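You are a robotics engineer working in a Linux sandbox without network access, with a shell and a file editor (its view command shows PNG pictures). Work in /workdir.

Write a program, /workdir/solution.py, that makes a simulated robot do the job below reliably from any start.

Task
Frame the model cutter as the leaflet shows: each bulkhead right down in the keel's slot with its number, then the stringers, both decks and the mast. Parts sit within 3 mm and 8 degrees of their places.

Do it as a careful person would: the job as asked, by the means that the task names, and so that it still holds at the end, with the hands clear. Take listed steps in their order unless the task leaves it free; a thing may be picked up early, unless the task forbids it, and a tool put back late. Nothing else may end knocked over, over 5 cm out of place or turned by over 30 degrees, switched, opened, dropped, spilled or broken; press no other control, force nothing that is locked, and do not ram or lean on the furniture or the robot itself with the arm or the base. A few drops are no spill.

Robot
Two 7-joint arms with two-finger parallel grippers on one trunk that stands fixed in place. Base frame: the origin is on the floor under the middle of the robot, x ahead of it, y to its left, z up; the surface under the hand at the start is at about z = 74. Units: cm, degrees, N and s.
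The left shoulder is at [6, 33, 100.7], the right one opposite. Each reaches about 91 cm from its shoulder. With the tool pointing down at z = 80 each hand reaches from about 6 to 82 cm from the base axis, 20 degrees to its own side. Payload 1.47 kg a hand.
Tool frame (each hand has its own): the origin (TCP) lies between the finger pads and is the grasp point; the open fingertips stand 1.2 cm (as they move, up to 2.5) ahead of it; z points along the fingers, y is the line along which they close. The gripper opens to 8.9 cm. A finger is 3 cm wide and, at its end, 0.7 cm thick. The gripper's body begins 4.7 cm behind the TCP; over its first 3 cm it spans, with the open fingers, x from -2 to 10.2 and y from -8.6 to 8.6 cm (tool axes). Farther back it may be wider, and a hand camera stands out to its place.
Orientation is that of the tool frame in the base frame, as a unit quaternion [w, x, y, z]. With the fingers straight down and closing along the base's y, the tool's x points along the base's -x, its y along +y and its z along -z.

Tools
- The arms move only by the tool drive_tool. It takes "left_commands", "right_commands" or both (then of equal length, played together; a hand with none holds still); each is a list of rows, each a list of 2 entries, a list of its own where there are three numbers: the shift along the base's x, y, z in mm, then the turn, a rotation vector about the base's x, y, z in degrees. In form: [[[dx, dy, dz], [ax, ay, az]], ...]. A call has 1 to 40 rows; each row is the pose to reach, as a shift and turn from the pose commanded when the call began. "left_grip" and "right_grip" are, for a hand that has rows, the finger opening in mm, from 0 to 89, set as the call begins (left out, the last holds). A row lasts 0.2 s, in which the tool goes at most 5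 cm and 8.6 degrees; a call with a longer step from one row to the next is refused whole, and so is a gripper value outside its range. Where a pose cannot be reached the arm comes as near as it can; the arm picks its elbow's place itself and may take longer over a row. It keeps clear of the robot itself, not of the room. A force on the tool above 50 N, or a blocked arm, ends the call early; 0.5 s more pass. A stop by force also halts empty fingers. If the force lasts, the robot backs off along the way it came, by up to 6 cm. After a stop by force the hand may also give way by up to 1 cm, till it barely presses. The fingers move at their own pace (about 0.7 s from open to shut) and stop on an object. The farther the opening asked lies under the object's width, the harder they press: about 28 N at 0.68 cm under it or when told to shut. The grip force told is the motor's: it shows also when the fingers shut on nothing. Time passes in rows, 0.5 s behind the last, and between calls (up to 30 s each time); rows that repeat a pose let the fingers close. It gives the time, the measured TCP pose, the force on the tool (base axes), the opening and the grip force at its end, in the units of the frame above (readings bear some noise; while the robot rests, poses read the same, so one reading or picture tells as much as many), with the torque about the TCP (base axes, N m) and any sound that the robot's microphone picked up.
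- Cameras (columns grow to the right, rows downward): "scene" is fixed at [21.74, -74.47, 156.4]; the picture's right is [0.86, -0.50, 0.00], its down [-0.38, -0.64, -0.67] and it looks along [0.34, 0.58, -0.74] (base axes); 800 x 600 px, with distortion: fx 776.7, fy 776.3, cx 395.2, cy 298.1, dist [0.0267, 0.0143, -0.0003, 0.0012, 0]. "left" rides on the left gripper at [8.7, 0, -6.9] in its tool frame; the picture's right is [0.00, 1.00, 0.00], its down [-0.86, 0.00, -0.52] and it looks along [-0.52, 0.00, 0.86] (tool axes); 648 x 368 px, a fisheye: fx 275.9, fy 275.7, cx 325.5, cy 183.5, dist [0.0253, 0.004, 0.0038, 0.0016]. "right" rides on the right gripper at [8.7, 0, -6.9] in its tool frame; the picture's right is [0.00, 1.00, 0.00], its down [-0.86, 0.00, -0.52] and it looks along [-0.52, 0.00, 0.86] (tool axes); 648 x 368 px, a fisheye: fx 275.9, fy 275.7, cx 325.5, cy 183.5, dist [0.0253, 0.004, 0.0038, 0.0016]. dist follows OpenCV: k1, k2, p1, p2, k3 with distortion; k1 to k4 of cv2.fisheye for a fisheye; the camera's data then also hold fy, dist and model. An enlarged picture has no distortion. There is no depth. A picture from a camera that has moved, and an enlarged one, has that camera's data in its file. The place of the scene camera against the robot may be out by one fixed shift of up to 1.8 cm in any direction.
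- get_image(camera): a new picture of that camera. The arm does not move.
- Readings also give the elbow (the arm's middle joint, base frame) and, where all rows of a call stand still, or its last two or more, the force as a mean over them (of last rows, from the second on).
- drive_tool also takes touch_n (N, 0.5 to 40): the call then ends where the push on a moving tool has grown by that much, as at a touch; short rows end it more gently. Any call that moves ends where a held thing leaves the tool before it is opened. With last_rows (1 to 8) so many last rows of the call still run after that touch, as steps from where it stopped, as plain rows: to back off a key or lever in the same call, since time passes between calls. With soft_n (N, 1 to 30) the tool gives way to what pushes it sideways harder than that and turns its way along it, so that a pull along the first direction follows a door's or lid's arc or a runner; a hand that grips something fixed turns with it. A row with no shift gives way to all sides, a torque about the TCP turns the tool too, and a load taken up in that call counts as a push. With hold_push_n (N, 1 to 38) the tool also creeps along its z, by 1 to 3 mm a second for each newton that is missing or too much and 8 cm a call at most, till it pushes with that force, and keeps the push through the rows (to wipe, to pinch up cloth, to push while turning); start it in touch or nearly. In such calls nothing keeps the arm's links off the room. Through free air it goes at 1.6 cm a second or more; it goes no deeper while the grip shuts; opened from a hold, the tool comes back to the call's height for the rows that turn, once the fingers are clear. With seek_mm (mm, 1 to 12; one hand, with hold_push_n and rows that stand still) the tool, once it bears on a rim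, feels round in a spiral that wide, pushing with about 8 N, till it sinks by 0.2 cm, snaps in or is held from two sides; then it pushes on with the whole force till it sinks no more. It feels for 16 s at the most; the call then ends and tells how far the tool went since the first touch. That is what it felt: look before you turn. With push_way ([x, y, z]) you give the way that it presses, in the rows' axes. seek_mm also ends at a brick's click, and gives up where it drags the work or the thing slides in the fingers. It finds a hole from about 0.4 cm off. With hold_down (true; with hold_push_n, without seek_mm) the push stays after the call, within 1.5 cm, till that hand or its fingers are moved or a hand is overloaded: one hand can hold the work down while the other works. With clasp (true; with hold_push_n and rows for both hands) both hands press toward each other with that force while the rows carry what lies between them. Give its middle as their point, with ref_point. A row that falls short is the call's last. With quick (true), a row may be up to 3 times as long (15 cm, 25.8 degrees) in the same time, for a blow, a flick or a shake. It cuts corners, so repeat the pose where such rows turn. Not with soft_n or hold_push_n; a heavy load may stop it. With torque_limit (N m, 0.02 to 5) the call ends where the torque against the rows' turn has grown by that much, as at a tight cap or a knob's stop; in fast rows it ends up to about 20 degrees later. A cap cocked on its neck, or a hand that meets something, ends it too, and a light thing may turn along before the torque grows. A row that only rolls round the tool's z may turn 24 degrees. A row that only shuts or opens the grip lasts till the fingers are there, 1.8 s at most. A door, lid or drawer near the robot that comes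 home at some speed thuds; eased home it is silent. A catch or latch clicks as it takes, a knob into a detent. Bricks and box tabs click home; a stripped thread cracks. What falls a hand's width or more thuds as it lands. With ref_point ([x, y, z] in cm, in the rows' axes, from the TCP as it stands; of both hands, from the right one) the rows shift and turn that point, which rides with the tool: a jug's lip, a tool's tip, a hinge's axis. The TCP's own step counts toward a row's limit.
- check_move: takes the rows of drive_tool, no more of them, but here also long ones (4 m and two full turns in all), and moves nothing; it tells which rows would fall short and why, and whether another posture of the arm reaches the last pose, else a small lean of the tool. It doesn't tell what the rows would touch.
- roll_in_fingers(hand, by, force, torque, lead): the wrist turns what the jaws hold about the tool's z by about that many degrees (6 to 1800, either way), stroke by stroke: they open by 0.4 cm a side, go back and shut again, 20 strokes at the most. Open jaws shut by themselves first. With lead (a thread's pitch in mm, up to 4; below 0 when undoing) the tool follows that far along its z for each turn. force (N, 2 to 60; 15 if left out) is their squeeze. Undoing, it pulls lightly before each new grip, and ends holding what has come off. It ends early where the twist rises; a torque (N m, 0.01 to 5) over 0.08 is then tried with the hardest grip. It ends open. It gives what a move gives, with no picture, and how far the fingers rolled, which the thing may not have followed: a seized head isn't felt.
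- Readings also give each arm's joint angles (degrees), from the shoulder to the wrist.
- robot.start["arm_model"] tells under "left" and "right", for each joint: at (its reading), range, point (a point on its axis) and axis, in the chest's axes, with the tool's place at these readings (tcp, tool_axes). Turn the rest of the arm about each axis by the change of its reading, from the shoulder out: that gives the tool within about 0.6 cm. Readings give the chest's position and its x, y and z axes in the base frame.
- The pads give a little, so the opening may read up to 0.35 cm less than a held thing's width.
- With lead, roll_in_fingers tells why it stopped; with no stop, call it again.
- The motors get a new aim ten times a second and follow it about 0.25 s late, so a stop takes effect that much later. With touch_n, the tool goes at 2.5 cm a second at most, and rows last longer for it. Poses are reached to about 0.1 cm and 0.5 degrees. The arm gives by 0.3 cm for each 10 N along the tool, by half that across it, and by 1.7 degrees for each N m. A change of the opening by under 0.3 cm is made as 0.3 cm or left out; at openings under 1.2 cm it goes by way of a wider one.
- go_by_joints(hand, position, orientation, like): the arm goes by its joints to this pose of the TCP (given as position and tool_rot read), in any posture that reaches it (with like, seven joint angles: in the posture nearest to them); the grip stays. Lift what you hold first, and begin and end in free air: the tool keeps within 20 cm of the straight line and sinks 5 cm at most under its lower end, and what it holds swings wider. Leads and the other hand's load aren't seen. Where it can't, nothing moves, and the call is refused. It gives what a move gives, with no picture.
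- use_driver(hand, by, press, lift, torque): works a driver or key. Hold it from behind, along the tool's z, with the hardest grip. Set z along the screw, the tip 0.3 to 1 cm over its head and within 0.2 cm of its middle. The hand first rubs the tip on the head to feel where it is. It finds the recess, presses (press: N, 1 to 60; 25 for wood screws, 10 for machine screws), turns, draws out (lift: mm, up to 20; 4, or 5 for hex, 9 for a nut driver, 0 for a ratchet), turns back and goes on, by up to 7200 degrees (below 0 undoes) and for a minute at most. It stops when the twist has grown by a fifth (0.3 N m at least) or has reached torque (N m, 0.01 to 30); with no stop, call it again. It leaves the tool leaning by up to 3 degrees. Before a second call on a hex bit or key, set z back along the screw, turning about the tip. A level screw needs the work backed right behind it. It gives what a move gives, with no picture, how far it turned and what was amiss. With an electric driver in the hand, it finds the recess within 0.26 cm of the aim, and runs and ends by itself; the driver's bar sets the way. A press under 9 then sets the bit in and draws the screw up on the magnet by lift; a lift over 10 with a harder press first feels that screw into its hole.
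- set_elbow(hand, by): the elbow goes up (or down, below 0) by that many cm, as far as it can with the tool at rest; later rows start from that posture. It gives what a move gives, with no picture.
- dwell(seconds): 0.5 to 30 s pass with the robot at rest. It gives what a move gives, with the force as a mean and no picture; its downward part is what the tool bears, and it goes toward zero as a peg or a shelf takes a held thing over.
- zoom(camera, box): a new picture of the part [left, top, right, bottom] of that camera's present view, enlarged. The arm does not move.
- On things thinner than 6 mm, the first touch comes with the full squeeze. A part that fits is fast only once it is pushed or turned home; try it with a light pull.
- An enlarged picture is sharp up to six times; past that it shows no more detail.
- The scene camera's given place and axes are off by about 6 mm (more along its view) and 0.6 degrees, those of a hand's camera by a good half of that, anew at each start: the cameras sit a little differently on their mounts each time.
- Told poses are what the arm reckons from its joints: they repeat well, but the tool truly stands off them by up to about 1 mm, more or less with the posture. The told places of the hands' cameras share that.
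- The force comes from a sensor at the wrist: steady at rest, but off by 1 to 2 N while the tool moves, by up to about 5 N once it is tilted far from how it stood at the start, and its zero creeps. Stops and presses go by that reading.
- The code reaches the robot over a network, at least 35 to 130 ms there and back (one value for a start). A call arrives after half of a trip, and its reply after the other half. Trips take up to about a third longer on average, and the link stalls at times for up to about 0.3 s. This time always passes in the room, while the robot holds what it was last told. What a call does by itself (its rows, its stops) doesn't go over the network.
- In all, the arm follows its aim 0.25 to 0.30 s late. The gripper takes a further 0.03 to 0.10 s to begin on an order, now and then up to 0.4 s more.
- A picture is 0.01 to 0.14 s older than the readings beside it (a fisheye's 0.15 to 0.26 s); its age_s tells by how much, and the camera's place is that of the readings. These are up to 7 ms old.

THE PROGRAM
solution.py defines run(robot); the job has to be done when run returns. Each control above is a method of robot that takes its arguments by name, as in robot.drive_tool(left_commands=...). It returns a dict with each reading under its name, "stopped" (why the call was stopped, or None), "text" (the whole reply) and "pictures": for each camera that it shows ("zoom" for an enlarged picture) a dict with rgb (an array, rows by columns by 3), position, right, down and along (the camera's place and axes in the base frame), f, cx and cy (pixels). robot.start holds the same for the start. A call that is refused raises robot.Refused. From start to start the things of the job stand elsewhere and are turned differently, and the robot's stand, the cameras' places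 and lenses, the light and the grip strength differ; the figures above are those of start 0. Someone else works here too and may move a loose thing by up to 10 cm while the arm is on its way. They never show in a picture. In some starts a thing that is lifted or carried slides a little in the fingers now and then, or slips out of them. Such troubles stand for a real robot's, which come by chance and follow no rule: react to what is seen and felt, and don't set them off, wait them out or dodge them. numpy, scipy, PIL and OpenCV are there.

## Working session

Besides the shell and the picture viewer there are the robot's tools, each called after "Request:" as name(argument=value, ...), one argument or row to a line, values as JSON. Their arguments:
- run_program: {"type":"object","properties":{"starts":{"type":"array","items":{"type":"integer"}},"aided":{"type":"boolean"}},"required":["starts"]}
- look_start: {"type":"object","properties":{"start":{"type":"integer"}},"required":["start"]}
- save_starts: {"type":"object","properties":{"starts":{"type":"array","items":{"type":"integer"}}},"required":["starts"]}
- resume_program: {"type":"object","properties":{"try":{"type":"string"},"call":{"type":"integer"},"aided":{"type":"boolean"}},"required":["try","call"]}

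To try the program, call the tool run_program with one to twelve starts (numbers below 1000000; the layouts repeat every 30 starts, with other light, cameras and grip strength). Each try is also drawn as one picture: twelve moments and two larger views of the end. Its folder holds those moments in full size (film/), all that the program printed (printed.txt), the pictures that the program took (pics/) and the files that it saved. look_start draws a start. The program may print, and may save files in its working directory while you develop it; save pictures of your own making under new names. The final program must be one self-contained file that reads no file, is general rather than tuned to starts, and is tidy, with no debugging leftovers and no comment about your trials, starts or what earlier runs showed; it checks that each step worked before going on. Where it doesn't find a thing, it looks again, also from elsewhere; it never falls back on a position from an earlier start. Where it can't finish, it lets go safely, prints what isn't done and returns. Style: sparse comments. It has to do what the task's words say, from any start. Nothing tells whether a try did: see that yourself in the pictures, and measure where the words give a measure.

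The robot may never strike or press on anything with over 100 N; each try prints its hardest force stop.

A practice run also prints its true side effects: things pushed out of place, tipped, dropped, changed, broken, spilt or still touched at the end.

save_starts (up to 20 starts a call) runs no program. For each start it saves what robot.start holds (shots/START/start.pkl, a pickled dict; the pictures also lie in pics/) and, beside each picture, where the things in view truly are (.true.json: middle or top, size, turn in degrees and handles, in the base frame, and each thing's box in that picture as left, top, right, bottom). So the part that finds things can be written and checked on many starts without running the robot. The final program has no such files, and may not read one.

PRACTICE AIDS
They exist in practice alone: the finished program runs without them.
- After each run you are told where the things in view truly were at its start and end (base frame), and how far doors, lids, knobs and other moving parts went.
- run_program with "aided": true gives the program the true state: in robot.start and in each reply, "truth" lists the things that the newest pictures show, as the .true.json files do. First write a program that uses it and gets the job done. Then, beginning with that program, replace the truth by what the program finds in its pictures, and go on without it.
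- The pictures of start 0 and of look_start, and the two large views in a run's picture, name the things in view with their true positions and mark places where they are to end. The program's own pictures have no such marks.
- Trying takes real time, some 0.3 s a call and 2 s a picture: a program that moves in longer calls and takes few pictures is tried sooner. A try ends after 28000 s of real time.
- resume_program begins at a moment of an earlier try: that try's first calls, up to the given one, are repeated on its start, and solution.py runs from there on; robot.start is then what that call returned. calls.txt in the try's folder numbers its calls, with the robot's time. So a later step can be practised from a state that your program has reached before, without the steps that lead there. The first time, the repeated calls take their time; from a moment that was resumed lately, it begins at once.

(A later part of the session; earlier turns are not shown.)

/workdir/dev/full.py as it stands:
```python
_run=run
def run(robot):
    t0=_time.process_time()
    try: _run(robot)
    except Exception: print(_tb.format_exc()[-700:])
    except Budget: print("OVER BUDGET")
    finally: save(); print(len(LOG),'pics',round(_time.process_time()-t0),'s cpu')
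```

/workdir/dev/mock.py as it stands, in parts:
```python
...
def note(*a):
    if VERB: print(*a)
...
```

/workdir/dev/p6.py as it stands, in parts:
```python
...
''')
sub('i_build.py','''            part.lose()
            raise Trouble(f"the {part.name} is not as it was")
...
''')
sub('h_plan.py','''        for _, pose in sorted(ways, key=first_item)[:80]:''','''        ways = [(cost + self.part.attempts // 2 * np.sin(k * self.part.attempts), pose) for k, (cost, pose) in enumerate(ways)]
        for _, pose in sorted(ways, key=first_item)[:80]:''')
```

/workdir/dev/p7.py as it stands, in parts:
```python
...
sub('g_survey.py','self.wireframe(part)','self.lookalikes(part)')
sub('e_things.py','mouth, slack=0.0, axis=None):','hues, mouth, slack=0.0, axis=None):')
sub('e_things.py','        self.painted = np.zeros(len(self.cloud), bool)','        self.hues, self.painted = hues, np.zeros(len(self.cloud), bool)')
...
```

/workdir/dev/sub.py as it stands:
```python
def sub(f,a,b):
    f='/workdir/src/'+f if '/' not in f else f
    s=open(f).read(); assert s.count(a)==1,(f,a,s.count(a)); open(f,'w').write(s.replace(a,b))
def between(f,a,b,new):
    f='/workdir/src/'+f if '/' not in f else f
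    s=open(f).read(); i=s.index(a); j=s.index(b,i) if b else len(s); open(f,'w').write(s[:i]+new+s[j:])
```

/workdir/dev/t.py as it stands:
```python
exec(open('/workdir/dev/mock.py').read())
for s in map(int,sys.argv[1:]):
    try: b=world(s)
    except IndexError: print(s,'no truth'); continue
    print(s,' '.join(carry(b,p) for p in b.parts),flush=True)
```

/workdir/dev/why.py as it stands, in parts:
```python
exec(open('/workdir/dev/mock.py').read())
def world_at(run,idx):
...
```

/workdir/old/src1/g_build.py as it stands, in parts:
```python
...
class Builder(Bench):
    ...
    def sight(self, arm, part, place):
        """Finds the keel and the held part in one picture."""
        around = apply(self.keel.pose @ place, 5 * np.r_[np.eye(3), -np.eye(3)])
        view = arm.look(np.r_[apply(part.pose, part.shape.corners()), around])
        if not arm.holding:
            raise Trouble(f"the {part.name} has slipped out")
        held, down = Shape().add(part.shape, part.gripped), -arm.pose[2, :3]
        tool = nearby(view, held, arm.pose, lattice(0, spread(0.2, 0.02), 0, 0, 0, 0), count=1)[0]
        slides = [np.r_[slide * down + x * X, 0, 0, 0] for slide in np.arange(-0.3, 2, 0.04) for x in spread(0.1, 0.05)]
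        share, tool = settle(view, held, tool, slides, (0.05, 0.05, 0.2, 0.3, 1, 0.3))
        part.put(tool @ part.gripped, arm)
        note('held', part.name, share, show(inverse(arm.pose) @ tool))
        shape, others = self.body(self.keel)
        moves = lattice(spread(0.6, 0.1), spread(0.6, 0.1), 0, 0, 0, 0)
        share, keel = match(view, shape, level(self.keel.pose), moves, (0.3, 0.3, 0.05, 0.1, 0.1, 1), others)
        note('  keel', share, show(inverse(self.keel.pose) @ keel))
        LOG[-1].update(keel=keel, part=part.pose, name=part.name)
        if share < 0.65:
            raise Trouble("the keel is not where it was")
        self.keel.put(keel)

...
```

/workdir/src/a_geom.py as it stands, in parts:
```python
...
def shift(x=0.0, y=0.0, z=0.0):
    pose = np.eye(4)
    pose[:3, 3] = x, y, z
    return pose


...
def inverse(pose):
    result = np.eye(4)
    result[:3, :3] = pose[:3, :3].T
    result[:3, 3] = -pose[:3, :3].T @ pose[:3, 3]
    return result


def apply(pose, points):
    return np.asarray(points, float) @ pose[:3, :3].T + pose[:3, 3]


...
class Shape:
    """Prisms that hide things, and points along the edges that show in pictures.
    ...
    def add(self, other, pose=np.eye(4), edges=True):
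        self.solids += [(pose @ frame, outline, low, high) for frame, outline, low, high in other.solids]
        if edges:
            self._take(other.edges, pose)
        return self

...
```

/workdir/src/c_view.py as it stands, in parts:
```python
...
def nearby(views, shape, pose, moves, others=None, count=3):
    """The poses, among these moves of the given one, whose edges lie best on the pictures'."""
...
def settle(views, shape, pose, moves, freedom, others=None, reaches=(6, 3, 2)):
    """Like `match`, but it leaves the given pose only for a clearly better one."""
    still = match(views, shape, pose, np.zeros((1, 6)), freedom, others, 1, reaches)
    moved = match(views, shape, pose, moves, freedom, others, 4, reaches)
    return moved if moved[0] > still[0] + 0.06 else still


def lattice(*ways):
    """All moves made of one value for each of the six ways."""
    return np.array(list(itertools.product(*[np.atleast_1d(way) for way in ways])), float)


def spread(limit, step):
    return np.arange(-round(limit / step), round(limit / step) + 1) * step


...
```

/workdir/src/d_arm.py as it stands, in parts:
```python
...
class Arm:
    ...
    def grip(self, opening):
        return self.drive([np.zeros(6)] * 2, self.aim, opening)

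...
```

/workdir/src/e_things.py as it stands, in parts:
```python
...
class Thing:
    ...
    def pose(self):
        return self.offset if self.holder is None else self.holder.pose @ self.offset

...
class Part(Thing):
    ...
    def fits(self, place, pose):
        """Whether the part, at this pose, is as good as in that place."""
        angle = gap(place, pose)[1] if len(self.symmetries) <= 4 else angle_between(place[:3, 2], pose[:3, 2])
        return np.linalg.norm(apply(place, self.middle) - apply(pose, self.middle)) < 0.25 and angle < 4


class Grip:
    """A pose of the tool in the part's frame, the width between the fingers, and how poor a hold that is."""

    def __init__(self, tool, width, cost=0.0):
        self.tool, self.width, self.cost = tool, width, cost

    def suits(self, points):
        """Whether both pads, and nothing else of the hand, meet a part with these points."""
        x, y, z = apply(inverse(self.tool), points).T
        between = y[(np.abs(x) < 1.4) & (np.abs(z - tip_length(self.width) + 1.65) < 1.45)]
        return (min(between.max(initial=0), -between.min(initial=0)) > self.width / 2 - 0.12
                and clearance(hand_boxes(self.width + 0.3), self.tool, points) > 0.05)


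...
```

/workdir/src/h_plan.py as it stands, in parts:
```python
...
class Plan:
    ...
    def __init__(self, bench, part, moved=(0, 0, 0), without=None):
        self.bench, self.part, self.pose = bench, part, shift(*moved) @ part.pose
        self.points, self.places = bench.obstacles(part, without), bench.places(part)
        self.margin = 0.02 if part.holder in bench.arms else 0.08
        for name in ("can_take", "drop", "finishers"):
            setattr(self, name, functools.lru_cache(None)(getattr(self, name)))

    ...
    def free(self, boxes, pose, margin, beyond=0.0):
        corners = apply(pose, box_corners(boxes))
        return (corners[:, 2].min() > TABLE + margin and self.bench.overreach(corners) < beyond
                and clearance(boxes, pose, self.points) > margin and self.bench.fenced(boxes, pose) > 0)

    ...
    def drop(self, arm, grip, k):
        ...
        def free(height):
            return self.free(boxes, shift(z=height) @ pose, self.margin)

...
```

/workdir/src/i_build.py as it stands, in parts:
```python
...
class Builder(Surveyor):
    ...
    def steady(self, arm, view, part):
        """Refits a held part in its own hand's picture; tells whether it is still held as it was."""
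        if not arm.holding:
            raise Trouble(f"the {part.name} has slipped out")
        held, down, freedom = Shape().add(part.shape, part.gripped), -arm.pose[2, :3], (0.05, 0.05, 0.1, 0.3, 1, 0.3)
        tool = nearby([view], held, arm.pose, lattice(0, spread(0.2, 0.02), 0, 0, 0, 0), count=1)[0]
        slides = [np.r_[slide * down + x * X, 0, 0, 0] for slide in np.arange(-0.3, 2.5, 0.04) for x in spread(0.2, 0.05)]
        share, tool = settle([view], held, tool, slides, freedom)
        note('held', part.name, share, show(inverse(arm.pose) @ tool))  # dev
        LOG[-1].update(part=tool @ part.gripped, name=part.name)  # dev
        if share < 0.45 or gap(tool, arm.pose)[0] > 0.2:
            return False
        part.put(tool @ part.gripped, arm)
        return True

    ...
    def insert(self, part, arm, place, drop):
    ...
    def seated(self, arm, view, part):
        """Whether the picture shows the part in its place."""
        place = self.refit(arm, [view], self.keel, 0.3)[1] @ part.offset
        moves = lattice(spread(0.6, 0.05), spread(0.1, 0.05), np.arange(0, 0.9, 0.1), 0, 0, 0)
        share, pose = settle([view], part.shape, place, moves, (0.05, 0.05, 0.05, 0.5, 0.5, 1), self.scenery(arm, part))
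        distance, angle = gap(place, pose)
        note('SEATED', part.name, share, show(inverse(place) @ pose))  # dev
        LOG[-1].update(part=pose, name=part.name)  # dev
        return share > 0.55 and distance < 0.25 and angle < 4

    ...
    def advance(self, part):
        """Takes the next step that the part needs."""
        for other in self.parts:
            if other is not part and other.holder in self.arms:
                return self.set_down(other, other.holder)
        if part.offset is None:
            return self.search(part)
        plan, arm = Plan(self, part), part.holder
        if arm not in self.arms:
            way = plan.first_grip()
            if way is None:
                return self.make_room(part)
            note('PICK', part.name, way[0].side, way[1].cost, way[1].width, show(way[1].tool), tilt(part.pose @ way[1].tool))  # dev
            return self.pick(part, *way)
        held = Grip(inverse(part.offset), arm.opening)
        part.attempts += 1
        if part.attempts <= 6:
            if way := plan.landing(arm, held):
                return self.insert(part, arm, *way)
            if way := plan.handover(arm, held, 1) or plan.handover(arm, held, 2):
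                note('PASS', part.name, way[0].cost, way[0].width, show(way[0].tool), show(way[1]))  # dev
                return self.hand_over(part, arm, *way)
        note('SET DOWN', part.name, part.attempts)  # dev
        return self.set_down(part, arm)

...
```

```bash
cd /workdir; cat > /tmp/ed.py <<'E'
import sys; sys.path.insert(0,'/workdir/dev')
from sub import *
between('e_things.py','''    """A pose of the tool in the part's frame, the width''','''    def suits''','''    """A pose of the tool in the part's frame, the fingers' width, how poor a hold that is and how far it may be off."""

    def __init__(self, tool, width, cost=0.0, play=0.14):
        self.tool, self.width, self.cost, self.play = tool, width, cost, play

''')
sub('h_plan.py','''        self.margin = 0.02 if part.holder in bench.arms else 0.08
''','')
sub('h_plan.py','''            return self.free(boxes, shift(z=height) @ pose, self.margin)''','''            return self.free(boxes, shift(z=height) @ pose @ shift(z=grip.play), 0.02 + 0.4 * grip.play)''')
sub('i_build.py','held = Grip(inverse(part.offset), arm.opening)','held = Grip(inverse(part.offset), arm.opening, play=0)')
sub('e_things.py','apply(pose, self.middle)) < 0.25 and','apply(pose, self.middle)) < 0.2 and')
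sub('i_build.py','distance < 0.25 and angle < 4','distance < 0.2 and angle < 4')
between('i_build.py','''        held, down, freedom = Shape()''','''        note('held',''','''        held, down = Shape().add(part.shape, part.gripped), -arm.pose[2, :3]
        aside = 0.02 if part.axis is not None and abs(part.gripped[0, :3] @ part.axis) > 0.7 else 0.2
        tool = nearby([view], held, arm.pose, lattice(0, spread(0.2, 0.02), 0, 0, 0, 0), count=1)[0]
        slides = [np.r_[slide * down + x * X, 0, 0, 0] for slide in np.arange(-0.3, 2.5, 0.04) for x in spread(aside, 0.05)]
        share, tool = settle([view], held, tool, slides, (aside / 4, 0.05, 0.1, 0.3, 1, 0.3))
''')
E
python3 /tmp/ed.py; grep -n "margin" src/h_plan.py dev/why.py; (timeout 550 python3 dev/t.py $(seq 0 14) > /tmp/t0.txt 2>&1 &  timeout 550 python3 dev/t.py $(seq 15 29) > /tmp/t1.txt 2>&1; wait); cat /tmp/t0.txt /tmp/t1.txt | sed 's/r0.0\/0/./g' | cut -c1-200
```

```text
src/h_plan.py:35:    def free(self, boxes, pose, margin, beyond=0.0):
src/h_plan.py:37:        return (corners[:, 2].min() > TABLE + margin and self.bench.overreach(corners) < beyond
src/h_plan.py:38:                and clearance(boxes, pose, self.points) > margin and self.bench.fenced(boxes, pose) > 0)
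0 . . . r1.5/0 r1.5/0 . . . r0.5/0 r0.7/0 r2.0/0 . . .
1 . . . r1.5/0 r1.5/0 . . . r0.5/0 l2.0/0 r0.7/0 . . .
2 . . . r1.5/0 r1.5/0 . . r0.0/15 r0.5/0 l0.7/0 r0.7/0 . . .
3 . . . r1.5/0 r1.5/0 . . . r0.5/0 r2.4/12 r0.7/0 . . .
4 . . . r1.5/0 r1.5/0 . . . r0.5/0 l0.7/0 r0.7/0 . . .
5 . . . r1.5/0 r1.5/0 . . . r0.5/0 l0.7/0 r2.0/0 . . .
6 . . . r1.5/0 r1.5/0 . . . r0.5/0 r0.7/0 r0.7/0 . . .
7 . . . r1.5/0 r1.6/0 . . . r0.5/0 r0.7/0 r0.7/0 . . .
8 . . . r1.5/0 r1.5/0 . . r0.0/15 r0.5/0 r0.7/0 r0.7/0 . . .
9 . . . r1.5/0 r1.5/0 . . . r0.5/0 l0.7/0 r0.7/0 . . .
10 . . . r1.5/0 r1.5/0 . . . r0.5/0 l0.7/0 r0.7/0 l0.0/0 . .
11 . . . r1.5/0 r1.5/0 . . . r0.5/0 r0.7/0 r2.0/0 . . .
12 . . . r1.5/0 r1.5/0 . . . r0.5/0 r2.0/0 r0.7/0 l0.0/0 . .
13 . . . r1.5/0 r1.5/0 . . . r0.5/0 l0.7/0 r0.7/0 . . .
14 l0.0/0 l0.0/0 . r1.5/0 r1.5/0 . . . r0.5/0 l1.1/12 r2.0/0 l0.0/0 . r0.4/12
15 . . . r1.5/0 r1.5/0 . . . r0.5/0 l0.7/0 r0.7/0 . . .
16 . . . r1.5/0 r1.5/0 . . r1.0/15 r0.5/0 r0.7/0 r0.7/0 l0.0/0 r0.9/12 .
17 . . . r1.5/0 r1.5/0 . . . r0.5/0 l2.0/0 r0.7/0 l0.0/0 . .
18 l0.0/0 r0.0/15 . r1.5/0 r1.5/0 . . . r0.5/0 r2.0/0 r0.7/0 l0.4/12 . r0.4/12
19 . . . r1.5/0 r1.5/0 . . . r0.5/0 r0.7/0 r0.7/0 . . .
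20 . . . r1.5/0 r1.5/0 . . . r0.5/0 l2.0/0 r0.7/0 . . .
21 . . . r1.5/0 r1.5/0 . . r1.0/15 r0.5/0 r0.7/0 r0.7/0 . r0.4/12 .
22 . . . r1.5/0 r1.5/0 . . . r0.5/0 l0.7/0,r0.7/90,m r0.7/0 . . .
23 . . . r1.5/0 r1.5/0 . . r0.0/15 r0.5/0 r0.7/0 r0.7/0 . . .
24 l0.0/0 . . r1.5/0 r1.5/0 . . . r0.5/0 l2.0/0 r0.7/0 . . .
25 . . . r1.5/0 r1.5/0 . . . r0.5/0 l0.7/0 r0.7/0 . . .
26 . . . r1.5/0 r1.5/0 . . . r0.5/0 r0.7/0 r0.7/0 . r0.4/12 .
27 . . . r1.5/0 r1.5/0 . . . r0.5/0 l0.7/0 r0.7/0 . . .
28 . . . r1.5/0 r1.5/0 . . . r0.5/0 l0.7/0 r0.7/0 . . .
29 . . . r1.5/0 r1.5/0 . . . r0.5/0 r0.7/0 r0.7/0 . . .
```

```bash
cd /workdir; cat src/*.py dev/rec.py dev/full.py > solution.py
```

```text
(no output)
```

Request:
run_program(
  starts=[31,34,37,46,49,51,53,57,58,59,76,80],
)

```text
start 31: the program ran to its end; ended at 1015 s after 490 calls; force stops 0; side effects: none; picture: runs/027_start31/film.png
truly, at the start (base frame, cm): cutter keel middle [62.5, -15.5, 78.6], turned -95.0 degrees; number one bulkhead middle [40.0, -15.7, 77.6], turned -90.0 degrees; number two bulkhead middle [49.6, -15.7, 78.1], turned -90.0 degrees; number three bulkhead middle [44.8, -3.9, 78.0], turned -90.0 degrees; number four bulkhead middle [44.8, -27.5, 78.0], turned -90.0 degrees; number five bulkhead middle [49.6, -27.5, 78.0], turned -90.0 degrees; number six bulkhead middle [40.0, -3.9, 78.0], turned -90.0 degrees; number seven bulkhead middle [49.6, -3.9, 77.9], turned -90.0 degrees; number eight bulkhead middle [40.0, -27.5, 78.1], turned -90.0 degrees; number nine bulkhead middle [44.8, -15.7, 77.5], turned -90.0 degrees; stringer middle [70.4, 17.5, 74.7], turned 175.0 degrees; stringer middle [64.4, -46.2, 74.7], turned -16.0 degrees; pointed fore deck middle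 [38.6, 10.2, 74.9], turned 36.0 degrees; blunt aft deck middle [39.4, -42.8, 74.9], turned -6.0 degrees; wooden mast middle [49.6, -34.7, 82.3], turned 90.0 degrees; mast middle [49.4, 24.8, 80.5], turned -90.0 degrees
truly, at the end (base frame, cm): cutter keel middle [62.5, -15.5, 78.6], turned -95.0 degrees; number one bulkhead middle [64.0, 0.4, 80.4], turned -5.0 degrees; number two bulkhead middle [63.7, -3.6, 80.4], turned -5.0 degrees; number three bulkhead middle [63.3, -7.6, 80.0], turned 175.0 degrees; number four bulkhead middle [62.9, -11.5, 80.0], turned -5.0 degrees; number five bulkhead middle [62.6, -15.5, 80.0], turned -5.0 degrees; number six bulkhead middle [62.2, -19.5, 80.0], turned 175.0 degrees; number seven bulkhead middle [61.8, -23.5, 80.0], turned 175.0 degrees; number eight bulkhead middle [61.5, -27.5, 80.5], turned 175.0 degrees; number nine bulkhead middle [61.1, -31.5, 80.4], turned 175.0 degrees; stringer middle [59.8, -15.3, 83.2], turned 85.0 degrees; stringer middle [65.4, -15.8, 83.2], turned -95.0 degrees; pointed fore deck middle [63.9, -0.7, 84.1], turned -95.0 degrees; blunt aft deck middle [61.2, -30.2, 84.1], turned -95.0 degrees; wooden mast middle [62.7, -13.6, 88.5], turned 174.0 degrees; funnel middle [41.3, 47.7, 76.7], turned 90.0 degrees
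the fore deck was not as it had been
the cutter is framed
110 pics 141 s cpu

start 34: the program ran to its end; ended at 913 s after 444 calls; force stops 0; side effects: none; picture: runs/027_start34/film.png
truly, at the start (base frame, cm): cutter keel middle [57.0, -16.6, 78.6], turned -87.0 degrees; number one bulkhead middle [30.3, -15.2, 77.6], turned -87.0 degrees; number two bulkhead middle [39.9, -14.6, 78.1], turned -87.0 degrees; number three bulkhead middle [34.4, -3.1, 78.0], turned -87.0 degrees; number four bulkhead middle [35.8, -26.7, 78.0], turned -87.0 degrees; number five bulkhead middle [40.5, -26.4, 78.0], turned -87.0 degrees; number six bulkhead middle [29.6, -3.4, 78.0], turned -87.0 degrees; number seven bulkhead middle [39.2, -2.8, 77.9], turned -87.0 degrees; number eight bulkhead middle [31.0, -26.9, 78.1], turned -87.0 degrees; number nine bulkhead middle [35.1, -14.9, 77.5], turned -87.0 degrees; stringer middle [68.0, 9.5, 74.7], turned 12.0 degrees; stringer middle [62.5, -43.0, 74.7], turned -179.0 degrees; pointed fore deck middle [43.9, 13.6, 74.9], turned 89.0 degrees; blunt aft deck middle [36.2, -45.4, 74.9], turned 126.0 degrees; wooden mast middle [41.0, -33.6, 82.3], turned 93.0 degrees; mast middle [44.4, 24.8, 80.5], turned -90.0 degrees
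truly, at the end (base frame, cm): cutter keel middle [57.0, -16.6, 78.6], turned -87.0 degrees; number one bulkhead middle [56.3, -0.6, 80.4], turned -178.0 degrees; number two bulkhead middle [56.5, -4.6, 80.4], turned -177.0 degrees; number three bulkhead middle [56.7, -8.6, 80.0], turned -177.0 degrees; number four bulkhead middle [56.9, -12.6, 80.0], turned 3.0 degrees; number five bulkhead middle [57.1, -16.6, 80.0], turned 3.0 degrees; number six bulkhead middle [57.2, -20.6, 80.0], turned 3.0 degrees; number seven bulkhead middle [57.4, -24.6, 80.0], turned 3.0 degrees; number eight bulkhead middle [57.6, -28.6, 80.5], turned -178.0 degrees; number nine bulkhead middle [57.8, -32.6, 80.4], turned 3.0 degrees; stringer middle [54.3, -16.8, 83.2], turned -87.0 degrees; stringer middle [59.9, -16.5, 83.2], turned -87.0 degrees; pointed fore deck middle [56.4, -1.7, 84.1], turned -87.0 degrees; blunt aft deck middle [57.8, -31.3, 84.1], turned -87.0 degrees; wooden mast middle [56.9, -14.6, 88.5], turned -133.0 degrees; funnel middle [36.3, 47.7, 76.7], turned 90.0 degrees
the cutter is framed
95 pics 96 s cpu

start 37: the program ran to its end; ended at 907 s after 372 calls; force stops 0; side effects: none; picture: runs/027_start37/film.png
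truly, at the start (base frame, cm): cutter keel middle [57.8, -21.6, 78.6], turned -90.0 degrees; number one bulkhead middle [34.8, -20.8, 77.6], turned -91.0 degrees; number two bulkhead middle [44.4, -21.0, 78.1], turned -91.0 degrees; number three bulkhead middle [39.9, -9.1, 78.0], turned -91.0 degrees; number four bulkhead middle [39.4, -32.7, 78.0], turned -91.0 degrees; number five bulkhead middle [44.2, -32.8, 78.0], turned -91.0 degrees; number six bulkhead middle [35.1, -9.0, 78.0], turned -91.0 degrees; number seven bulkhead middle [44.7, -9.2, 77.9], turned -91.0 degrees; number eight bulkhead middle [34.6, -32.6, 78.1], turned -91.0 degrees; number nine bulkhead middle [39.6, -20.9, 77.5], turned -91.0 degrees; stringer middle [53.2, 11.3, 74.7], turned 169.0 degrees; stringer middle [63.9, -47.1, 74.7], turned 9.0 degrees; pointed fore deck middle [35.3, 4.6, 74.9], turned 28.0 degrees; blunt aft deck middle [37.6, -52.3, 74.9], turned -82.0 degrees; wooden mast middle [44.0, -40.0, 82.3], turned 89.0 degrees; mast middle [44.4, 19.8, 80.5], turned -90.0 degrees
truly, at the end (base frame, cm): cutter keel middle [57.8, -21.6, 78.6], turned -90.0 degrees; number one bulkhead middle [58.0, -5.6, 80.4], turned 180.0 degrees; number two bulkhead middle [57.9, -9.6, 80.4], turned 179.0 degrees; number three bulkhead middle [57.9, -13.6, 80.0], turned 180.0 degrees; number four bulkhead middle [57.9, -17.7, 80.0], turned -1.0 degrees; number five bulkhead middle [57.9, -21.6, 80.0], turned -1.0 degrees; number six bulkhead middle [57.8, -25.6, 80.0], turned 0.0 degrees; number seven bulkhead middle [57.8, -29.7, 80.0], turned 0.0 degrees; number eight bulkhead middle [47.8, -32.3, 75.5], turned -143.0 degrees; number nine bulkhead middle [57.7, -37.6, 80.4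], turned -1.0 degrees; stringer middle [53.2, 11.3, 74.7], turned 169.0 degrees; stringer middle [63.9, -47.1, 74.7], turned 9.0 degrees; pointed fore deck middle [35.3, 4.6, 74.9], turned 28.0 degrees; blunt aft deck middle [37.6, -52.3, 74.9], turned -82.0 degrees; wooden mast middle [43.9, -40.0, 82.3], turned 89.0 degrees; funnel middle [36.3, 42.7, 76.7], turned 90.0 degrees
the right arm did not get to its goal
the bulkhead 8 has to wait for the other bulkheads
no hand can take the bulkhead 8
no hand can take the bulkhead 8
no hand can take the bulkhead 8
no hand can take the bulkhead 8
no hand can take the bulkhead 8
no hand can take the bulkhead 8
giving up: a part cannot be fitted
not done: bulkhead 8, first stringer, second stringer, fore deck, aft deck, mast
93 pics 248 s cpu

start 46: the program ran to its end; ended at 1356 s after 648 calls; force stops 0; side effects: none; picture: runs/027_start46/film.png
truly, at the start (base frame, cm): cutter keel middle [51.6, -16.7, 78.6], turned -88.0 degrees; number one bulkhead middle [25.9, -14.5, 77.6], turned -92.0 degrees; number two bulkhead middle [35.5, -14.9, 78.1], turned -92.0 degrees; number three bulkhead middle [31.1, -2.9, 78.0], turned -92.0 degrees; number four bulkhead middle [30.3, -26.5, 78.0], turned -92.0 degrees; number five bulkhead middle [35.1, -26.7, 78.0], turned -92.0 degrees; number six bulkhead middle [26.3, -2.8, 78.0], turned -92.0 degrees; number seven bulkhead middle [35.8, -3.1, 77.9], turned -92.0 degrees; number eight bulkhead middle [25.5, -26.3, 78.1], turned -92.0 degrees; number nine bulkhead middle [30.7, -14.7, 77.5], turned -92.0 degrees; stringer middle [42.0, 17.0, 74.7], turned -11.0 degrees; stringer middle [49.4, -44.2, 74.7], turned 0.0 degrees; pointed fore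 deck middle [26.5, 12.4, 74.9], turned -174.0 degrees; blunt aft deck middle [27.0, -41.2, 74.9], turned -97.0 degrees; wooden mast middle [34.8, -33.8, 82.3], turned 88.0 degrees; mast middle [39.4, 24.8, 80.5], turned -90.0 degrees
truly, at the end (base frame, cm): cutter keel middle [51.6, -16.7, 78.6], turned -88.0 degrees; number one bulkhead middle [51.0, -0.7, 80.4], turned -178.0 degrees; number two bulkhead middle [51.1, -4.7, 80.4], turned -178.0 degrees; number three bulkhead middle [51.3, -8.7, 80.0], turned -177.0 degrees; number four bulkhead middle [51.5, -12.7, 80.0], turned 3.0 degrees; number five bulkhead middle [51.6, -16.7, 80.0], turned 2.0 degrees; number six bulkhead middle [51.8, -20.7, 80.0], turned 2.0 degrees; number seven bulkhead middle [52.0, -24.7, 80.0], turned 2.0 degrees; number eight bulkhead middle [52.1, -28.7, 80.5], turned -177.0 degrees; number nine bulkhead middle [52.3, -32.7, 80.4], turned 2.0 degrees; stringer middle [54.5, -16.6, 83.2], turned -88.0 degrees; stringer middle [48.8, -16.8, 83.2], turned -88.0 degrees; pointed fore deck middle [51.0, -1.8, 84.1], turned -88.0 degrees; blunt aft deck middle [52.3, -31.4, 84.1], turned -88.0 degrees; wooden mast middle [51.5, -14.7, 88.5], turned -174.0 degrees; funnel middle [31.3, 47.7, 76.7], turned 90.0 degrees
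the right arm did not get to its goal
the keel was not where it had been
the keel was not where it had been
the keel was not where it had been
the cutter is framed
148 pics 205 s cpu

start 49: the program ran to its end; ended at 926 s after 441 calls; force stops 0; side effects: none; picture: runs/027_start49/film.png
truly, at the start (base frame, cm): cutter keel middle [62.4, -9.3, 78.6], turned -87.0 degrees; number one bulkhead middle [38.3, -10.1, 77.6], turned -90.0 degrees; number two bulkhead middle [47.9, -10.1, 78.1], turned -90.0 degrees; number three bulkhead middle [43.1, 1.7, 78.0], turned -90.0 degrees; number four bulkhead middle [43.2, -21.9, 78.0], turned -90.0 degrees; number five bulkhead middle [48.0, -21.9, 78.0], turned -90.0 degrees; number six bulkhead middle [38.3, 1.7, 78.0], turned -90.0 degrees; number seven bulkhead middle [47.9, 1.7, 77.9], turned -90.0 degrees; number eight bulkhead middle [38.4, -21.9, 78.1], turned -90.0 degrees; number nine bulkhead middle [43.1, -10.1, 77.5], turned -90.0 degrees; stringer middle [54.7, 19.1, 74.7], turned -6.0 degrees; stringer middle [65.0, -39.7, 74.7], turned 173.0 degrees; pointed fore deck middle [39.2, 13.1, 74.9], turned -175.0 degrees; blunt aft deck middle [48.4, -38.3, 74.9], turned 169.0 degrees; wooden mast middle [48.0, -29.1, 82.3], turned 90.0 degrees; bulkhead rack middle [43.1, -11.6, 75.7], turned -90.0 degrees
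truly, at the end (base frame, cm): cutter keel middle [62.4, -9.3, 78.6], turned -87.0 degrees; number one bulkhead middle [61.4, 6.6, 80.4], turned 3.0 degrees; number two bulkhead middle [61.7, 2.6, 80.4], turned 4.0 degrees; number three bulkhead middle [61.9, -1.3, 80.0], turned -177.0 degrees; number four bulkhead middle [62.1, -5.3, 80.0], turned 3.0 degrees; number five bulkhead middle [62.4, -9.3, 80.0], turned 3.0 degrees; number six bulkhead middle [62.6, -13.3, 80.0], turned -176.0 degrees; number seven bulkhead middle [62.9, -17.3, 80.0], turned 3.0 degrees; number eight bulkhead middle [63.1, -21.3, 80.5], turned -176.0 degrees; number nine bulkhead middle [63.4, -25.3, 80.4], turned -177.0 degrees; stringer middle [65.2, -9.1, 83.2], turned 93.0 degrees; stringer middle [59.6, -9.4, 83.2], turned -86.0 degrees; pointed fore deck middle [61.5, 5.6, 84.1], turned -87.0 degrees; blunt aft deck middle [63.3, -24.0, 84.1], turned -87.0 degrees; wooden mast middle [62.2, -7.3, 88.5], turned -158.0 degrees; safety goggles middle [15.0, -65.0, 98.7], turned -180.0 degrees
the cutter is framed
95 pics 100 s cpu

start 51: the program ran to its end; ended at 862 s after 424 calls; force stops 0; side effects: none; picture: runs/027_start51/film.png
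truly, at the start (base frame, cm): cutter keel middle [50.0, -15.9, 78.6], turned -91.0 degrees; number one bulkhead middle [26.3, -16.0, 77.6], turned -84.0 degrees; number two bulkhead middle [35.9, -14.9, 78.1], turned -84.0 degrees; number three bulkhead middle [29.8, -3.7, 78.0], turned -84.0 degrees; number four bulkhead middle [32.4, -27.2, 78.0], turned -84.0 degrees; number five bulkhead middle [37.2, -26.6, 78.0], turned -84.0 degrees; number six bulkhead middle [25.0, -4.3, 78.0], turned -84.0 degrees; number seven bulkhead middle [34.6, -3.2, 77.9], turned -84.0 degrees; number eight bulkhead middle [27.7, -27.7, 78.1], turned -84.0 degrees; number nine bulkhead middle [31.1, -15.4, 77.5], turned -84.0 degrees; stringer middle [45.9, 14.0, 74.7], turned -39.0 degrees; stringer middle [47.0, -44.6, 74.7], turned 30.0 degrees; pointed fore deck middle [28.6, 15.4, 74.9], turned 123.0 degrees; blunt aft deck middle [28.1, -44.5, 74.9], turned -113.0 degrees; wooden mast middle [38.0, -33.8, 82.3], turned 96.0 degrees; mast middle [39.4, 24.8, 80.5], turned -90.0 degrees
truly, at the end (base frame, cm): cutter keel middle [50.0, -15.9, 78.6], turned -91.0 degrees; number one bulkhead middle [50.2, 0.0, 80.4], turned 179.0 degrees; number two bulkhead middle [50.1, -3.9, 80.4], turned 179.0 degrees; number three bulkhead middle [50.1, -7.9, 80.0], turned 179.0 degrees; number four bulkhead middle [50.0, -11.9, 80.0], turned -1.0 degrees; number five bulkhead middle [50.0, -15.9, 80.0], turned -1.0 degrees; number six bulkhead middle [49.9, -19.9, 80.0], turned 179.0 degrees; number seven bulkhead middle [49.9, -23.9, 80.0], turned -1.0 degrees; number eight bulkhead middle [49.8, -27.9, 80.5], turned 179.0 degrees; number nine bulkhead middle [49.8, -31.9, 80.4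], turned -1.0 degrees; stringer middle [52.8, -16.1, 83.2], turned -91.0 degrees; stringer middle [47.2, -15.9, 83.2], turned -91.0 degrees; pointed fore deck middle [50.2, -1.0, 84.1], turned -91.0 degrees; blunt aft deck middle [49.8, -30.6, 84.1], turned -91.0 degrees; wooden mast middle [50.0, -13.9, 88.5], turned 180.0 degrees; funnel middle [31.3, 47.7, 76.7], turned 90.0 degrees
the cutter is framed
92 pics 99 s cpu

start 53: the program ran to its end; ended at 954 s after 470 calls; force stops 0; side effects: none; picture: runs/027_start53/film.png
truly, at the start (base frame, cm): cutter keel middle [52.0, -13.2, 78.6], turned -91.0 degrees; number one bulkhead middle [29.0, -14.4, 77.6], turned -98.0 degrees; number two bulkhead middle [38.5, -15.7, 78.1], turned -98.0 degrees; number three bulkhead middle [35.4, -3.4, 78.0], turned -98.0 degrees; number four bulkhead middle [32.2, -26.7, 78.0], turned -98.0 degrees; number five bulkhead middle [36.9, -27.4, 78.0], turned -98.0 degrees; number six bulkhead middle [30.6, -2.7, 78.0], turned -98.0 degrees; number seven bulkhead middle [40.1, -4.0, 77.9], turned -98.0 degrees; number eight bulkhead middle [27.4, -26.1, 78.1], turned -98.0 degrees; number nine bulkhead middle [33.8, -15.1, 77.5], turned -98.0 degrees; stringer middle [45.6, 13.7, 74.7], turned 7.0 degrees; stringer middle [49.5, -43.7, 74.7], turned -165.0 degrees; pointed fore deck middle [28.7, 15.3, 74.9], turned -57.0 degrees; blunt aft deck middle [33.1, -43.0, 74.9], turned 105.0 degrees; wooden mast middle [35.9, -34.5, 82.3], turned 82.0 degrees; mast middle [44.2, 24.8, 80.5], turned -90.0 degrees
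truly, at the end (base frame, cm): cutter keel middle [52.0, -13.2, 78.6], turned -91.0 degrees; number one bulkhead middle [52.3, 2.8, 80.4], turned -1.0 degrees; number two bulkhead middle [52.2, -1.2, 80.4], turned -1.0 degrees; number three bulkhead middle [52.2, -5.2, 80.0], turned 179.0 degrees; number four bulkhead middle [52.1, -9.2, 80.0], turned -1.0 degrees; number five bulkhead middle [52.0, -13.2, 80.0], turned -1.0 degrees; number six bulkhead middle [51.9, -17.2, 80.0], turned 179.0 degrees; number seven bulkhead middle [51.9, -21.2, 80.0], turned 179.0 degrees; number eight bulkhead middle [51.8, -25.2, 80.5], turned -1.0 degrees; number nine bulkhead middle [51.7, -29.2, 80.4], turned 179.0 degrees; stringer middle [49.2, -13.2, 83.2], turned 89.0 degrees; stringer middle [54.8, -13.2, 83.2], turned -91.0 degrees; pointed fore deck middle [52.3, 1.7, 84.1], turned -91.0 degrees; blunt aft deck middle [51.7, -27.9, 84.1], turned -91.0 degrees; wooden mast middle [52.0, -11.2, 88.5], turned 179.0 degrees; funnel middle [31.3, 47.7, 76.7], turned 90.0 degrees
the bulkhead 5 was not lifted: stopped in row 5 (right hand): the held thing left the tool; the commanded pose is now the measured one
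the cutter is framed
107 pics 112 s cpu

start 57: the program ran to its end; ended at 1159 s after 544 calls; force stops 0; side effects: none; picture: runs/027_start57/film.png
truly, at the start (base frame, cm): cutter keel middle [56.9, -13.6, 78.6], turned -96.0 degrees; number one bulkhead middle [32.9, -9.3, 77.6], turned -90.0 degrees; number two bulkhead middle [42.5, -9.2, 78.1], turned -90.0 degrees; number three bulkhead middle [37.6, 2.6, 78.0], turned -90.0 degrees; number four bulkhead middle [37.8, -21.0, 78.0], turned -90.0 degrees; number five bulkhead middle [42.6, -21.0, 78.0], turned -90.0 degrees; number six bulkhead middle [32.8, 2.5, 78.0], turned -90.0 degrees; number seven bulkhead middle [42.4, 2.6, 77.9], turned -90.0 degrees; number eight bulkhead middle [33.0, -21.1, 78.1], turned -90.0 degrees; number nine bulkhead middle [37.7, -9.2, 77.5], turned -90.0 degrees; stringer middle [56.8, 22.1, 74.7], turned -87.0 degrees; stringer middle [53.7, -41.6, 74.7], turned 25.0 degrees; pointed fore deck middle [30.3, 17.1, 74.9], turned 7.0 degrees; blunt aft deck middle [38.3, -38.0, 74.9], turned -157.0 degrees; wooden mast middle [42.6, -28.2, 82.3], turned 90.0 degrees; mast middle [44.4, 29.8, 80.5], turned -90.0 degrees
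truly, at the end (base frame, cm): cutter keel middle [57.0, -13.6, 78.6], turned -96.0 degrees; number one bulkhead middle [58.7, 2.3, 80.4], turned 174.0 degrees; number two bulkhead middle [58.3, -1.7, 80.4], turned 174.0 degrees; number three bulkhead middle [57.9, -5.7, 80.0], turned 174.0 degrees; number four bulkhead middle [57.4, -9.7, 80.0], turned -6.0 degrees; number five bulkhead middle [57.0, -13.6, 80.0], turned -7.0 degrees; number six bulkhead middle [56.6, -17.6, 80.0], turned 174.0 degrees; number seven bulkhead middle [56.2, -21.6, 80.0], turned 174.0 degrees; number eight bulkhead middle [55.8, -25.6, 80.5], turned 174.0 degrees; number nine bulkhead middle [55.4, -29.6, 80.4], turned -6.0 degrees; stringer middle [59.8, -13.9, 83.2], turned -96.0 degrees; stringer middle [54.3, -13.3, 83.2], turned -96.0 degrees; pointed fore deck middle [58.6, 1.2, 84.1], turned -96.0 degrees; blunt aft deck middle [55.6, -28.2, 84.1], turned -96.0 degrees; wooden mast middle [57.2, -11.6, 88.5], turned 158.0 degrees; funnel middle [36.3, 52.7, 76.7], turned 90.0 degrees
the bulkhead 1 was not lifted: stopped in row 10 (right hand): the held thing left the tool; the commanded pose is now the measured one
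the right arm did not get to its goal
the cutter is framed
122 pics 167 s cpu

start 58: the program ran to its end; ended at 1101 s after 531 calls; force stops 0; side effects: none; picture: runs/027_start58/film.png
truly, at the start (base frame, cm): cutter keel middle [60.4, -14.6, 78.6], turned -93.0 degrees; number one bulkhead middle [36.0, -12.5, 77.6], turned -85.0 degrees; number two bulkhead middle [45.5, -11.6, 78.1], turned -85.0 degrees; number three bulkhead middle [39.7, -0.3, 78.0], turned -85.0 degrees; number four bulkhead middle [41.8, -23.8, 78.0], turned -85.0 degrees; number five bulkhead middle [46.6, -23.3, 78.0], turned -85.0 degrees; number six bulkhead middle [34.9, -0.7, 78.0], turned -85.0 degrees; number seven bulkhead middle [44.4, 0.2, 77.9], turned -85.0 degrees; number eight bulkhead middle [37.1, -24.2, 78.1], turned -85.0 degrees; number nine bulkhead middle [40.7, -12.0, 77.5], turned -85.0 degrees; stringer middle [62.2, 18.3, 74.7], turned -158.0 degrees; stringer middle [62.6, -41.4, 74.7], turned -6.0 degrees; pointed fore deck middle [46.1, 13.5, 74.9], turned 173.0 degrees; blunt aft deck middle [38.4, -39.5, 74.9], turned -115.0 degrees; wooden mast middle [47.3, -30.5, 82.3], turned 95.0 degrees; mast middle [49.4, 29.8, 80.5], turned -90.0 degrees
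truly, at the end (base frame, cm): cutter keel middle [60.4, -14.6, 78.6], turned -93.0 degrees; number one bulkhead middle [61.1, 1.3, 80.4], turned 177.0 degrees; number two bulkhead middle [61.0, -2.6, 80.4], turned 177.0 degrees; number three bulkhead middle [60.8, -6.6, 80.0], turned 178.0 degrees; number four bulkhead middle [60.6, -10.6, 80.0], turned -3.0 degrees; number five bulkhead middle [60.4, -14.6, 80.0], turned -3.0 degrees; number six bulkhead middle [60.2, -18.6, 80.0], turned 178.0 degrees; number seven bulkhead middle [60.0, -22.6, 80.0], turned -2.0 degrees; number eight bulkhead middle [59.8, -26.6, 80.5], turned 177.0 degrees; number nine bulkhead middle [59.7, -30.6, 80.4], turned -3.0 degrees; stringer middle [57.6, -14.6, 83.2], turned -93.0 degrees; stringer middle [63.2, -14.8, 83.2], turned -92.0 degrees; pointed fore deck middle [61.1, 0.2, 84.1], turned -92.0 degrees; blunt aft deck middle [59.8, -29.3, 84.1], turned -93.0 degrees; wooden mast middle [60.5, -12.6, 88.5], turned 174.0 degrees; safety goggles middle [15.0, -65.0, 98.7], turned -180.0 degrees
the cutter is framed
127 pics 147 s cpu

start 59: the program ran to its end; ended at 868 s after 429 calls; force stops 0; side effects: none; picture: runs/027_start59/film.png
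truly, at the start (base frame, cm): cutter keel middle [57.6, -9.0, 78.6], turned -90.0 degrees; number one bulkhead middle [36.3, -13.6, 77.6], turned -89.0 degrees; number two bulkhead middle [45.9, -13.4, 78.1], turned -89.0 degrees; number three bulkhead middle [40.8, -1.7, 78.0], turned -89.0 degrees; number four bulkhead middle [41.4, -25.3, 78.0], turned -89.0 degrees; number five bulkhead middle [46.2, -25.2, 78.0], turned -89.0 degrees; number six bulkhead middle [36.0, -1.8, 78.0], turned -89.0 degrees; number seven bulkhead middle [45.6, -1.6, 77.9], turned -89.0 degrees; number eight bulkhead middle [36.6, -25.4, 78.1], turned -89.0 degrees; number nine bulkhead middle [41.1, -13.5, 77.5], turned -89.0 degrees; stringer middle [46.0, 20.3, 74.7], turned 174.0 degrees; stringer middle [59.6, -41.8, 74.7], turned 22.0 degrees; pointed fore deck middle [36.8, 9.9, 74.9], turned 2.0 degrees; blunt aft deck middle [33.2, -39.4, 74.9], turned 92.0 degrees; wooden mast middle [46.3, -32.4, 82.3], turned 91.0 degrees; bulkhead rack middle [41.1, -14.9, 75.7], turned -89.0 degrees
truly, at the end (base frame, cm): cutter keel middle [57.6, -9.0, 78.6], turned -90.0 degrees; number one bulkhead middle [57.5, 7.0, 80.4], turned 0.0 degrees; number two bulkhead middle [57.6, 3.0, 80.4], turned 1.0 degrees; number three bulkhead middle [57.6, -1.0, 80.0], turned -180.0 degrees; number four bulkhead middle [57.6, -5.0, 80.0], turned 0.0 degrees; number five bulkhead middle [57.7, -9.0, 80.0], turned 0.0 degrees; number six bulkhead middle [57.7, -13.0, 80.0], turned -180.0 degrees; number seven bulkhead middle [57.7, -17.0, 80.0], turned -180.0 degrees; number eight bulkhead middle [57.8, -21.0, 80.5], turned 0.0 degrees; number nine bulkhead middle [57.8, -25.0, 80.4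], turned -179.0 degrees; stringer middle [60.5, -8.9, 83.2], turned -90.0 degrees; stringer middle [54.9, -9.0, 83.2], turned 90.0 degrees; pointed fore deck middle [57.6, 5.9, 84.1], turned -90.0 degrees; blunt aft deck middle [57.8, -23.7, 84.1], turned -89.0 degrees; wooden mast middle [57.6, -7.0, 88.5], turned 180.0 degrees; funnel middle [36.3, 52.7, 76.7], turned 90.0 degrees
the cutter is framed
94 pics 93 s cpu

start 76: the program ran to its end; ended at 1001 s after 469 calls; force stops 0; side effects: none; picture: runs/027_start76/film.png
truly, at the start (base frame, cm): cutter keel middle [51.6, -16.7, 78.6], turned -88.0 degrees; number one bulkhead middle [25.9, -14.5, 77.6], turned -92.0 degrees; number two bulkhead middle [35.5, -14.9, 78.1], turned -92.0 degrees; number three bulkhead middle [31.1, -2.9, 78.0], turned -92.0 degrees; number four bulkhead middle [30.3, -26.5, 78.0], turned -92.0 degrees; number five bulkhead middle [35.1, -26.7, 78.0], turned -92.0 degrees; number six bulkhead middle [26.3, -2.8, 78.0], turned -92.0 degrees; number seven bulkhead middle [35.8, -3.1, 77.9], turned -92.0 degrees; number eight bulkhead middle [25.5, -26.3, 78.1], turned -92.0 degrees; number nine bulkhead middle [30.7, -14.7, 77.5], turned -92.0 degrees; stringer middle [42.0, 17.0, 74.7], turned -11.0 degrees; stringer middle [49.4, -44.2, 74.7], turned 0.0 degrees; pointed fore deck middle [26.5, 12.4, 74.9], turned -174.0 degrees; blunt aft deck middle [27.0, -41.2, 74.9], turned -97.0 degrees; wooden mast middle [34.8, -33.8, 82.3], turned 88.0 degrees; mast middle [39.4, 24.8, 80.5], turned -90.0 degrees
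truly, at the end (base frame, cm): cutter keel middle [51.6, -16.7, 78.6], turned -88.0 degrees; number one bulkhead middle [51.0, -0.7, 80.4], turned 2.0 degrees; number two bulkhead middle [51.1, -4.7, 80.4], turned -177.0 degrees; number three bulkhead middle [51.3, -8.7, 80.0], turned -178.0 degrees; number four bulkhead middle [51.5, -12.7, 80.0], turned 3.0 degrees; number five bulkhead middle [51.6, -16.7, 80.0], turned 3.0 degrees; number six bulkhead middle [51.8, -20.7, 80.0], turned 2.0 degrees; number seven bulkhead middle [52.0, -24.7, 80.0], turned 3.0 degrees; number eight bulkhead middle [52.1, -28.7, 80.5], turned -178.0 degrees; number nine bulkhead middle [52.3, -32.7, 80.4], turned 2.0 degrees; stringer middle [54.5, -16.7, 83.2], turned 92.0 degrees; stringer middle [48.9, -16.9, 83.2], turned -88.0 degrees; pointed fore deck middle [51.0, -1.8, 84.1], turned -88.0 degrees; blunt aft deck middle [52.3, -31.4, 84.1], turned -88.0 degrees; wooden mast middle [51.6, -14.7, 88.5], turned -174.0 degrees; funnel middle [31.3, 47.7, 76.7], turned 90.0 degrees
the right arm did not get to its goal
the cutter is framed
104 pics 135 s cpu

start 80: the program ran to its end; ended at 955 s after 457 calls; force stops 0; side effects: none; picture: runs/027_start80/film.png
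truly, at the start (base frame, cm): cutter keel middle [58.5, -14.3, 78.6], turned -91.0 degrees; number one bulkhead middle [32.8, -10.3, 77.6], turned -100.0 degrees; number two bulkhead middle [42.3, -12.0, 78.1], turned -100.0 degrees; number three bulkhead middle [39.7, 0.5, 78.0], turned -100.0 degrees; number four bulkhead middle [35.4, -22.7, 78.0], turned -100.0 degrees; number five bulkhead middle [40.1, -23.6, 78.0], turned -100.0 degrees; number six bulkhead middle [35.0, 1.3, 78.0], turned -100.0 degrees; number seven bulkhead middle [44.4, -0.4, 77.9], turned -100.0 degrees; number eight bulkhead middle [30.7, -21.9, 78.1], turned -100.0 degrees; number nine bulkhead middle [37.6, -11.1, 77.5], turned -100.0 degrees; stringer middle [64.9, 19.2, 74.7], turned -9.0 degrees; stringer middle [52.3, -46.3, 74.7], turned -19.0 degrees; pointed fore deck middle [40.1, 14.4, 74.9], turned 44.0 degrees; blunt aft deck middle [35.7, -42.9, 74.9], turned -86.0 degrees; wooden mast middle [38.8, -30.7, 82.3], turned 80.0 degrees; mast middle [49.2, 24.8, 80.5], turned -90.0 degrees
truly, at the end (base frame, cm): cutter keel middle [58.5, -14.3, 78.6], turned -91.0 degrees; number one bulkhead middle [58.9, 1.7, 80.4], turned 179.0 degrees; number two bulkhead middle [58.8, -2.3, 80.4], turned 179.0 degrees; number three bulkhead middle [58.7, -6.3, 80.0], turned 179.0 degrees; number four bulkhead middle [58.6, -10.3, 80.0], turned -1.0 degrees; number five bulkhead middle [58.5, -14.3, 80.0], turned -1.0 degrees; number six bulkhead middle [58.5, -18.3, 80.0], turned 179.0 degrees; number seven bulkhead middle [58.4, -22.3, 80.0], turned -1.0 degrees; number eight bulkhead middle [58.3, -26.3, 80.5], turned 179.0 degrees; number nine bulkhead middle [58.2, -30.3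, 80.4], turned -1.0 degrees; stringer middle [55.8, -14.3, 83.2], turned -91.0 degrees; stringer middle [61.3, -14.3, 83.2], turned -91.0 degrees; pointed fore deck middle [58.9, 0.6, 84.1], turned -91.0 degrees; blunt aft deck middle [58.3, -29.0, 84.1], turned -91.0 degrees; wooden mast middle [58.5, -12.3, 88.5], turned 179.0 degrees; funnel middle [36.3, 47.7, 76.7], turned 90.0 degrees
the cutter is framed
98 pics 103 s cpu
```

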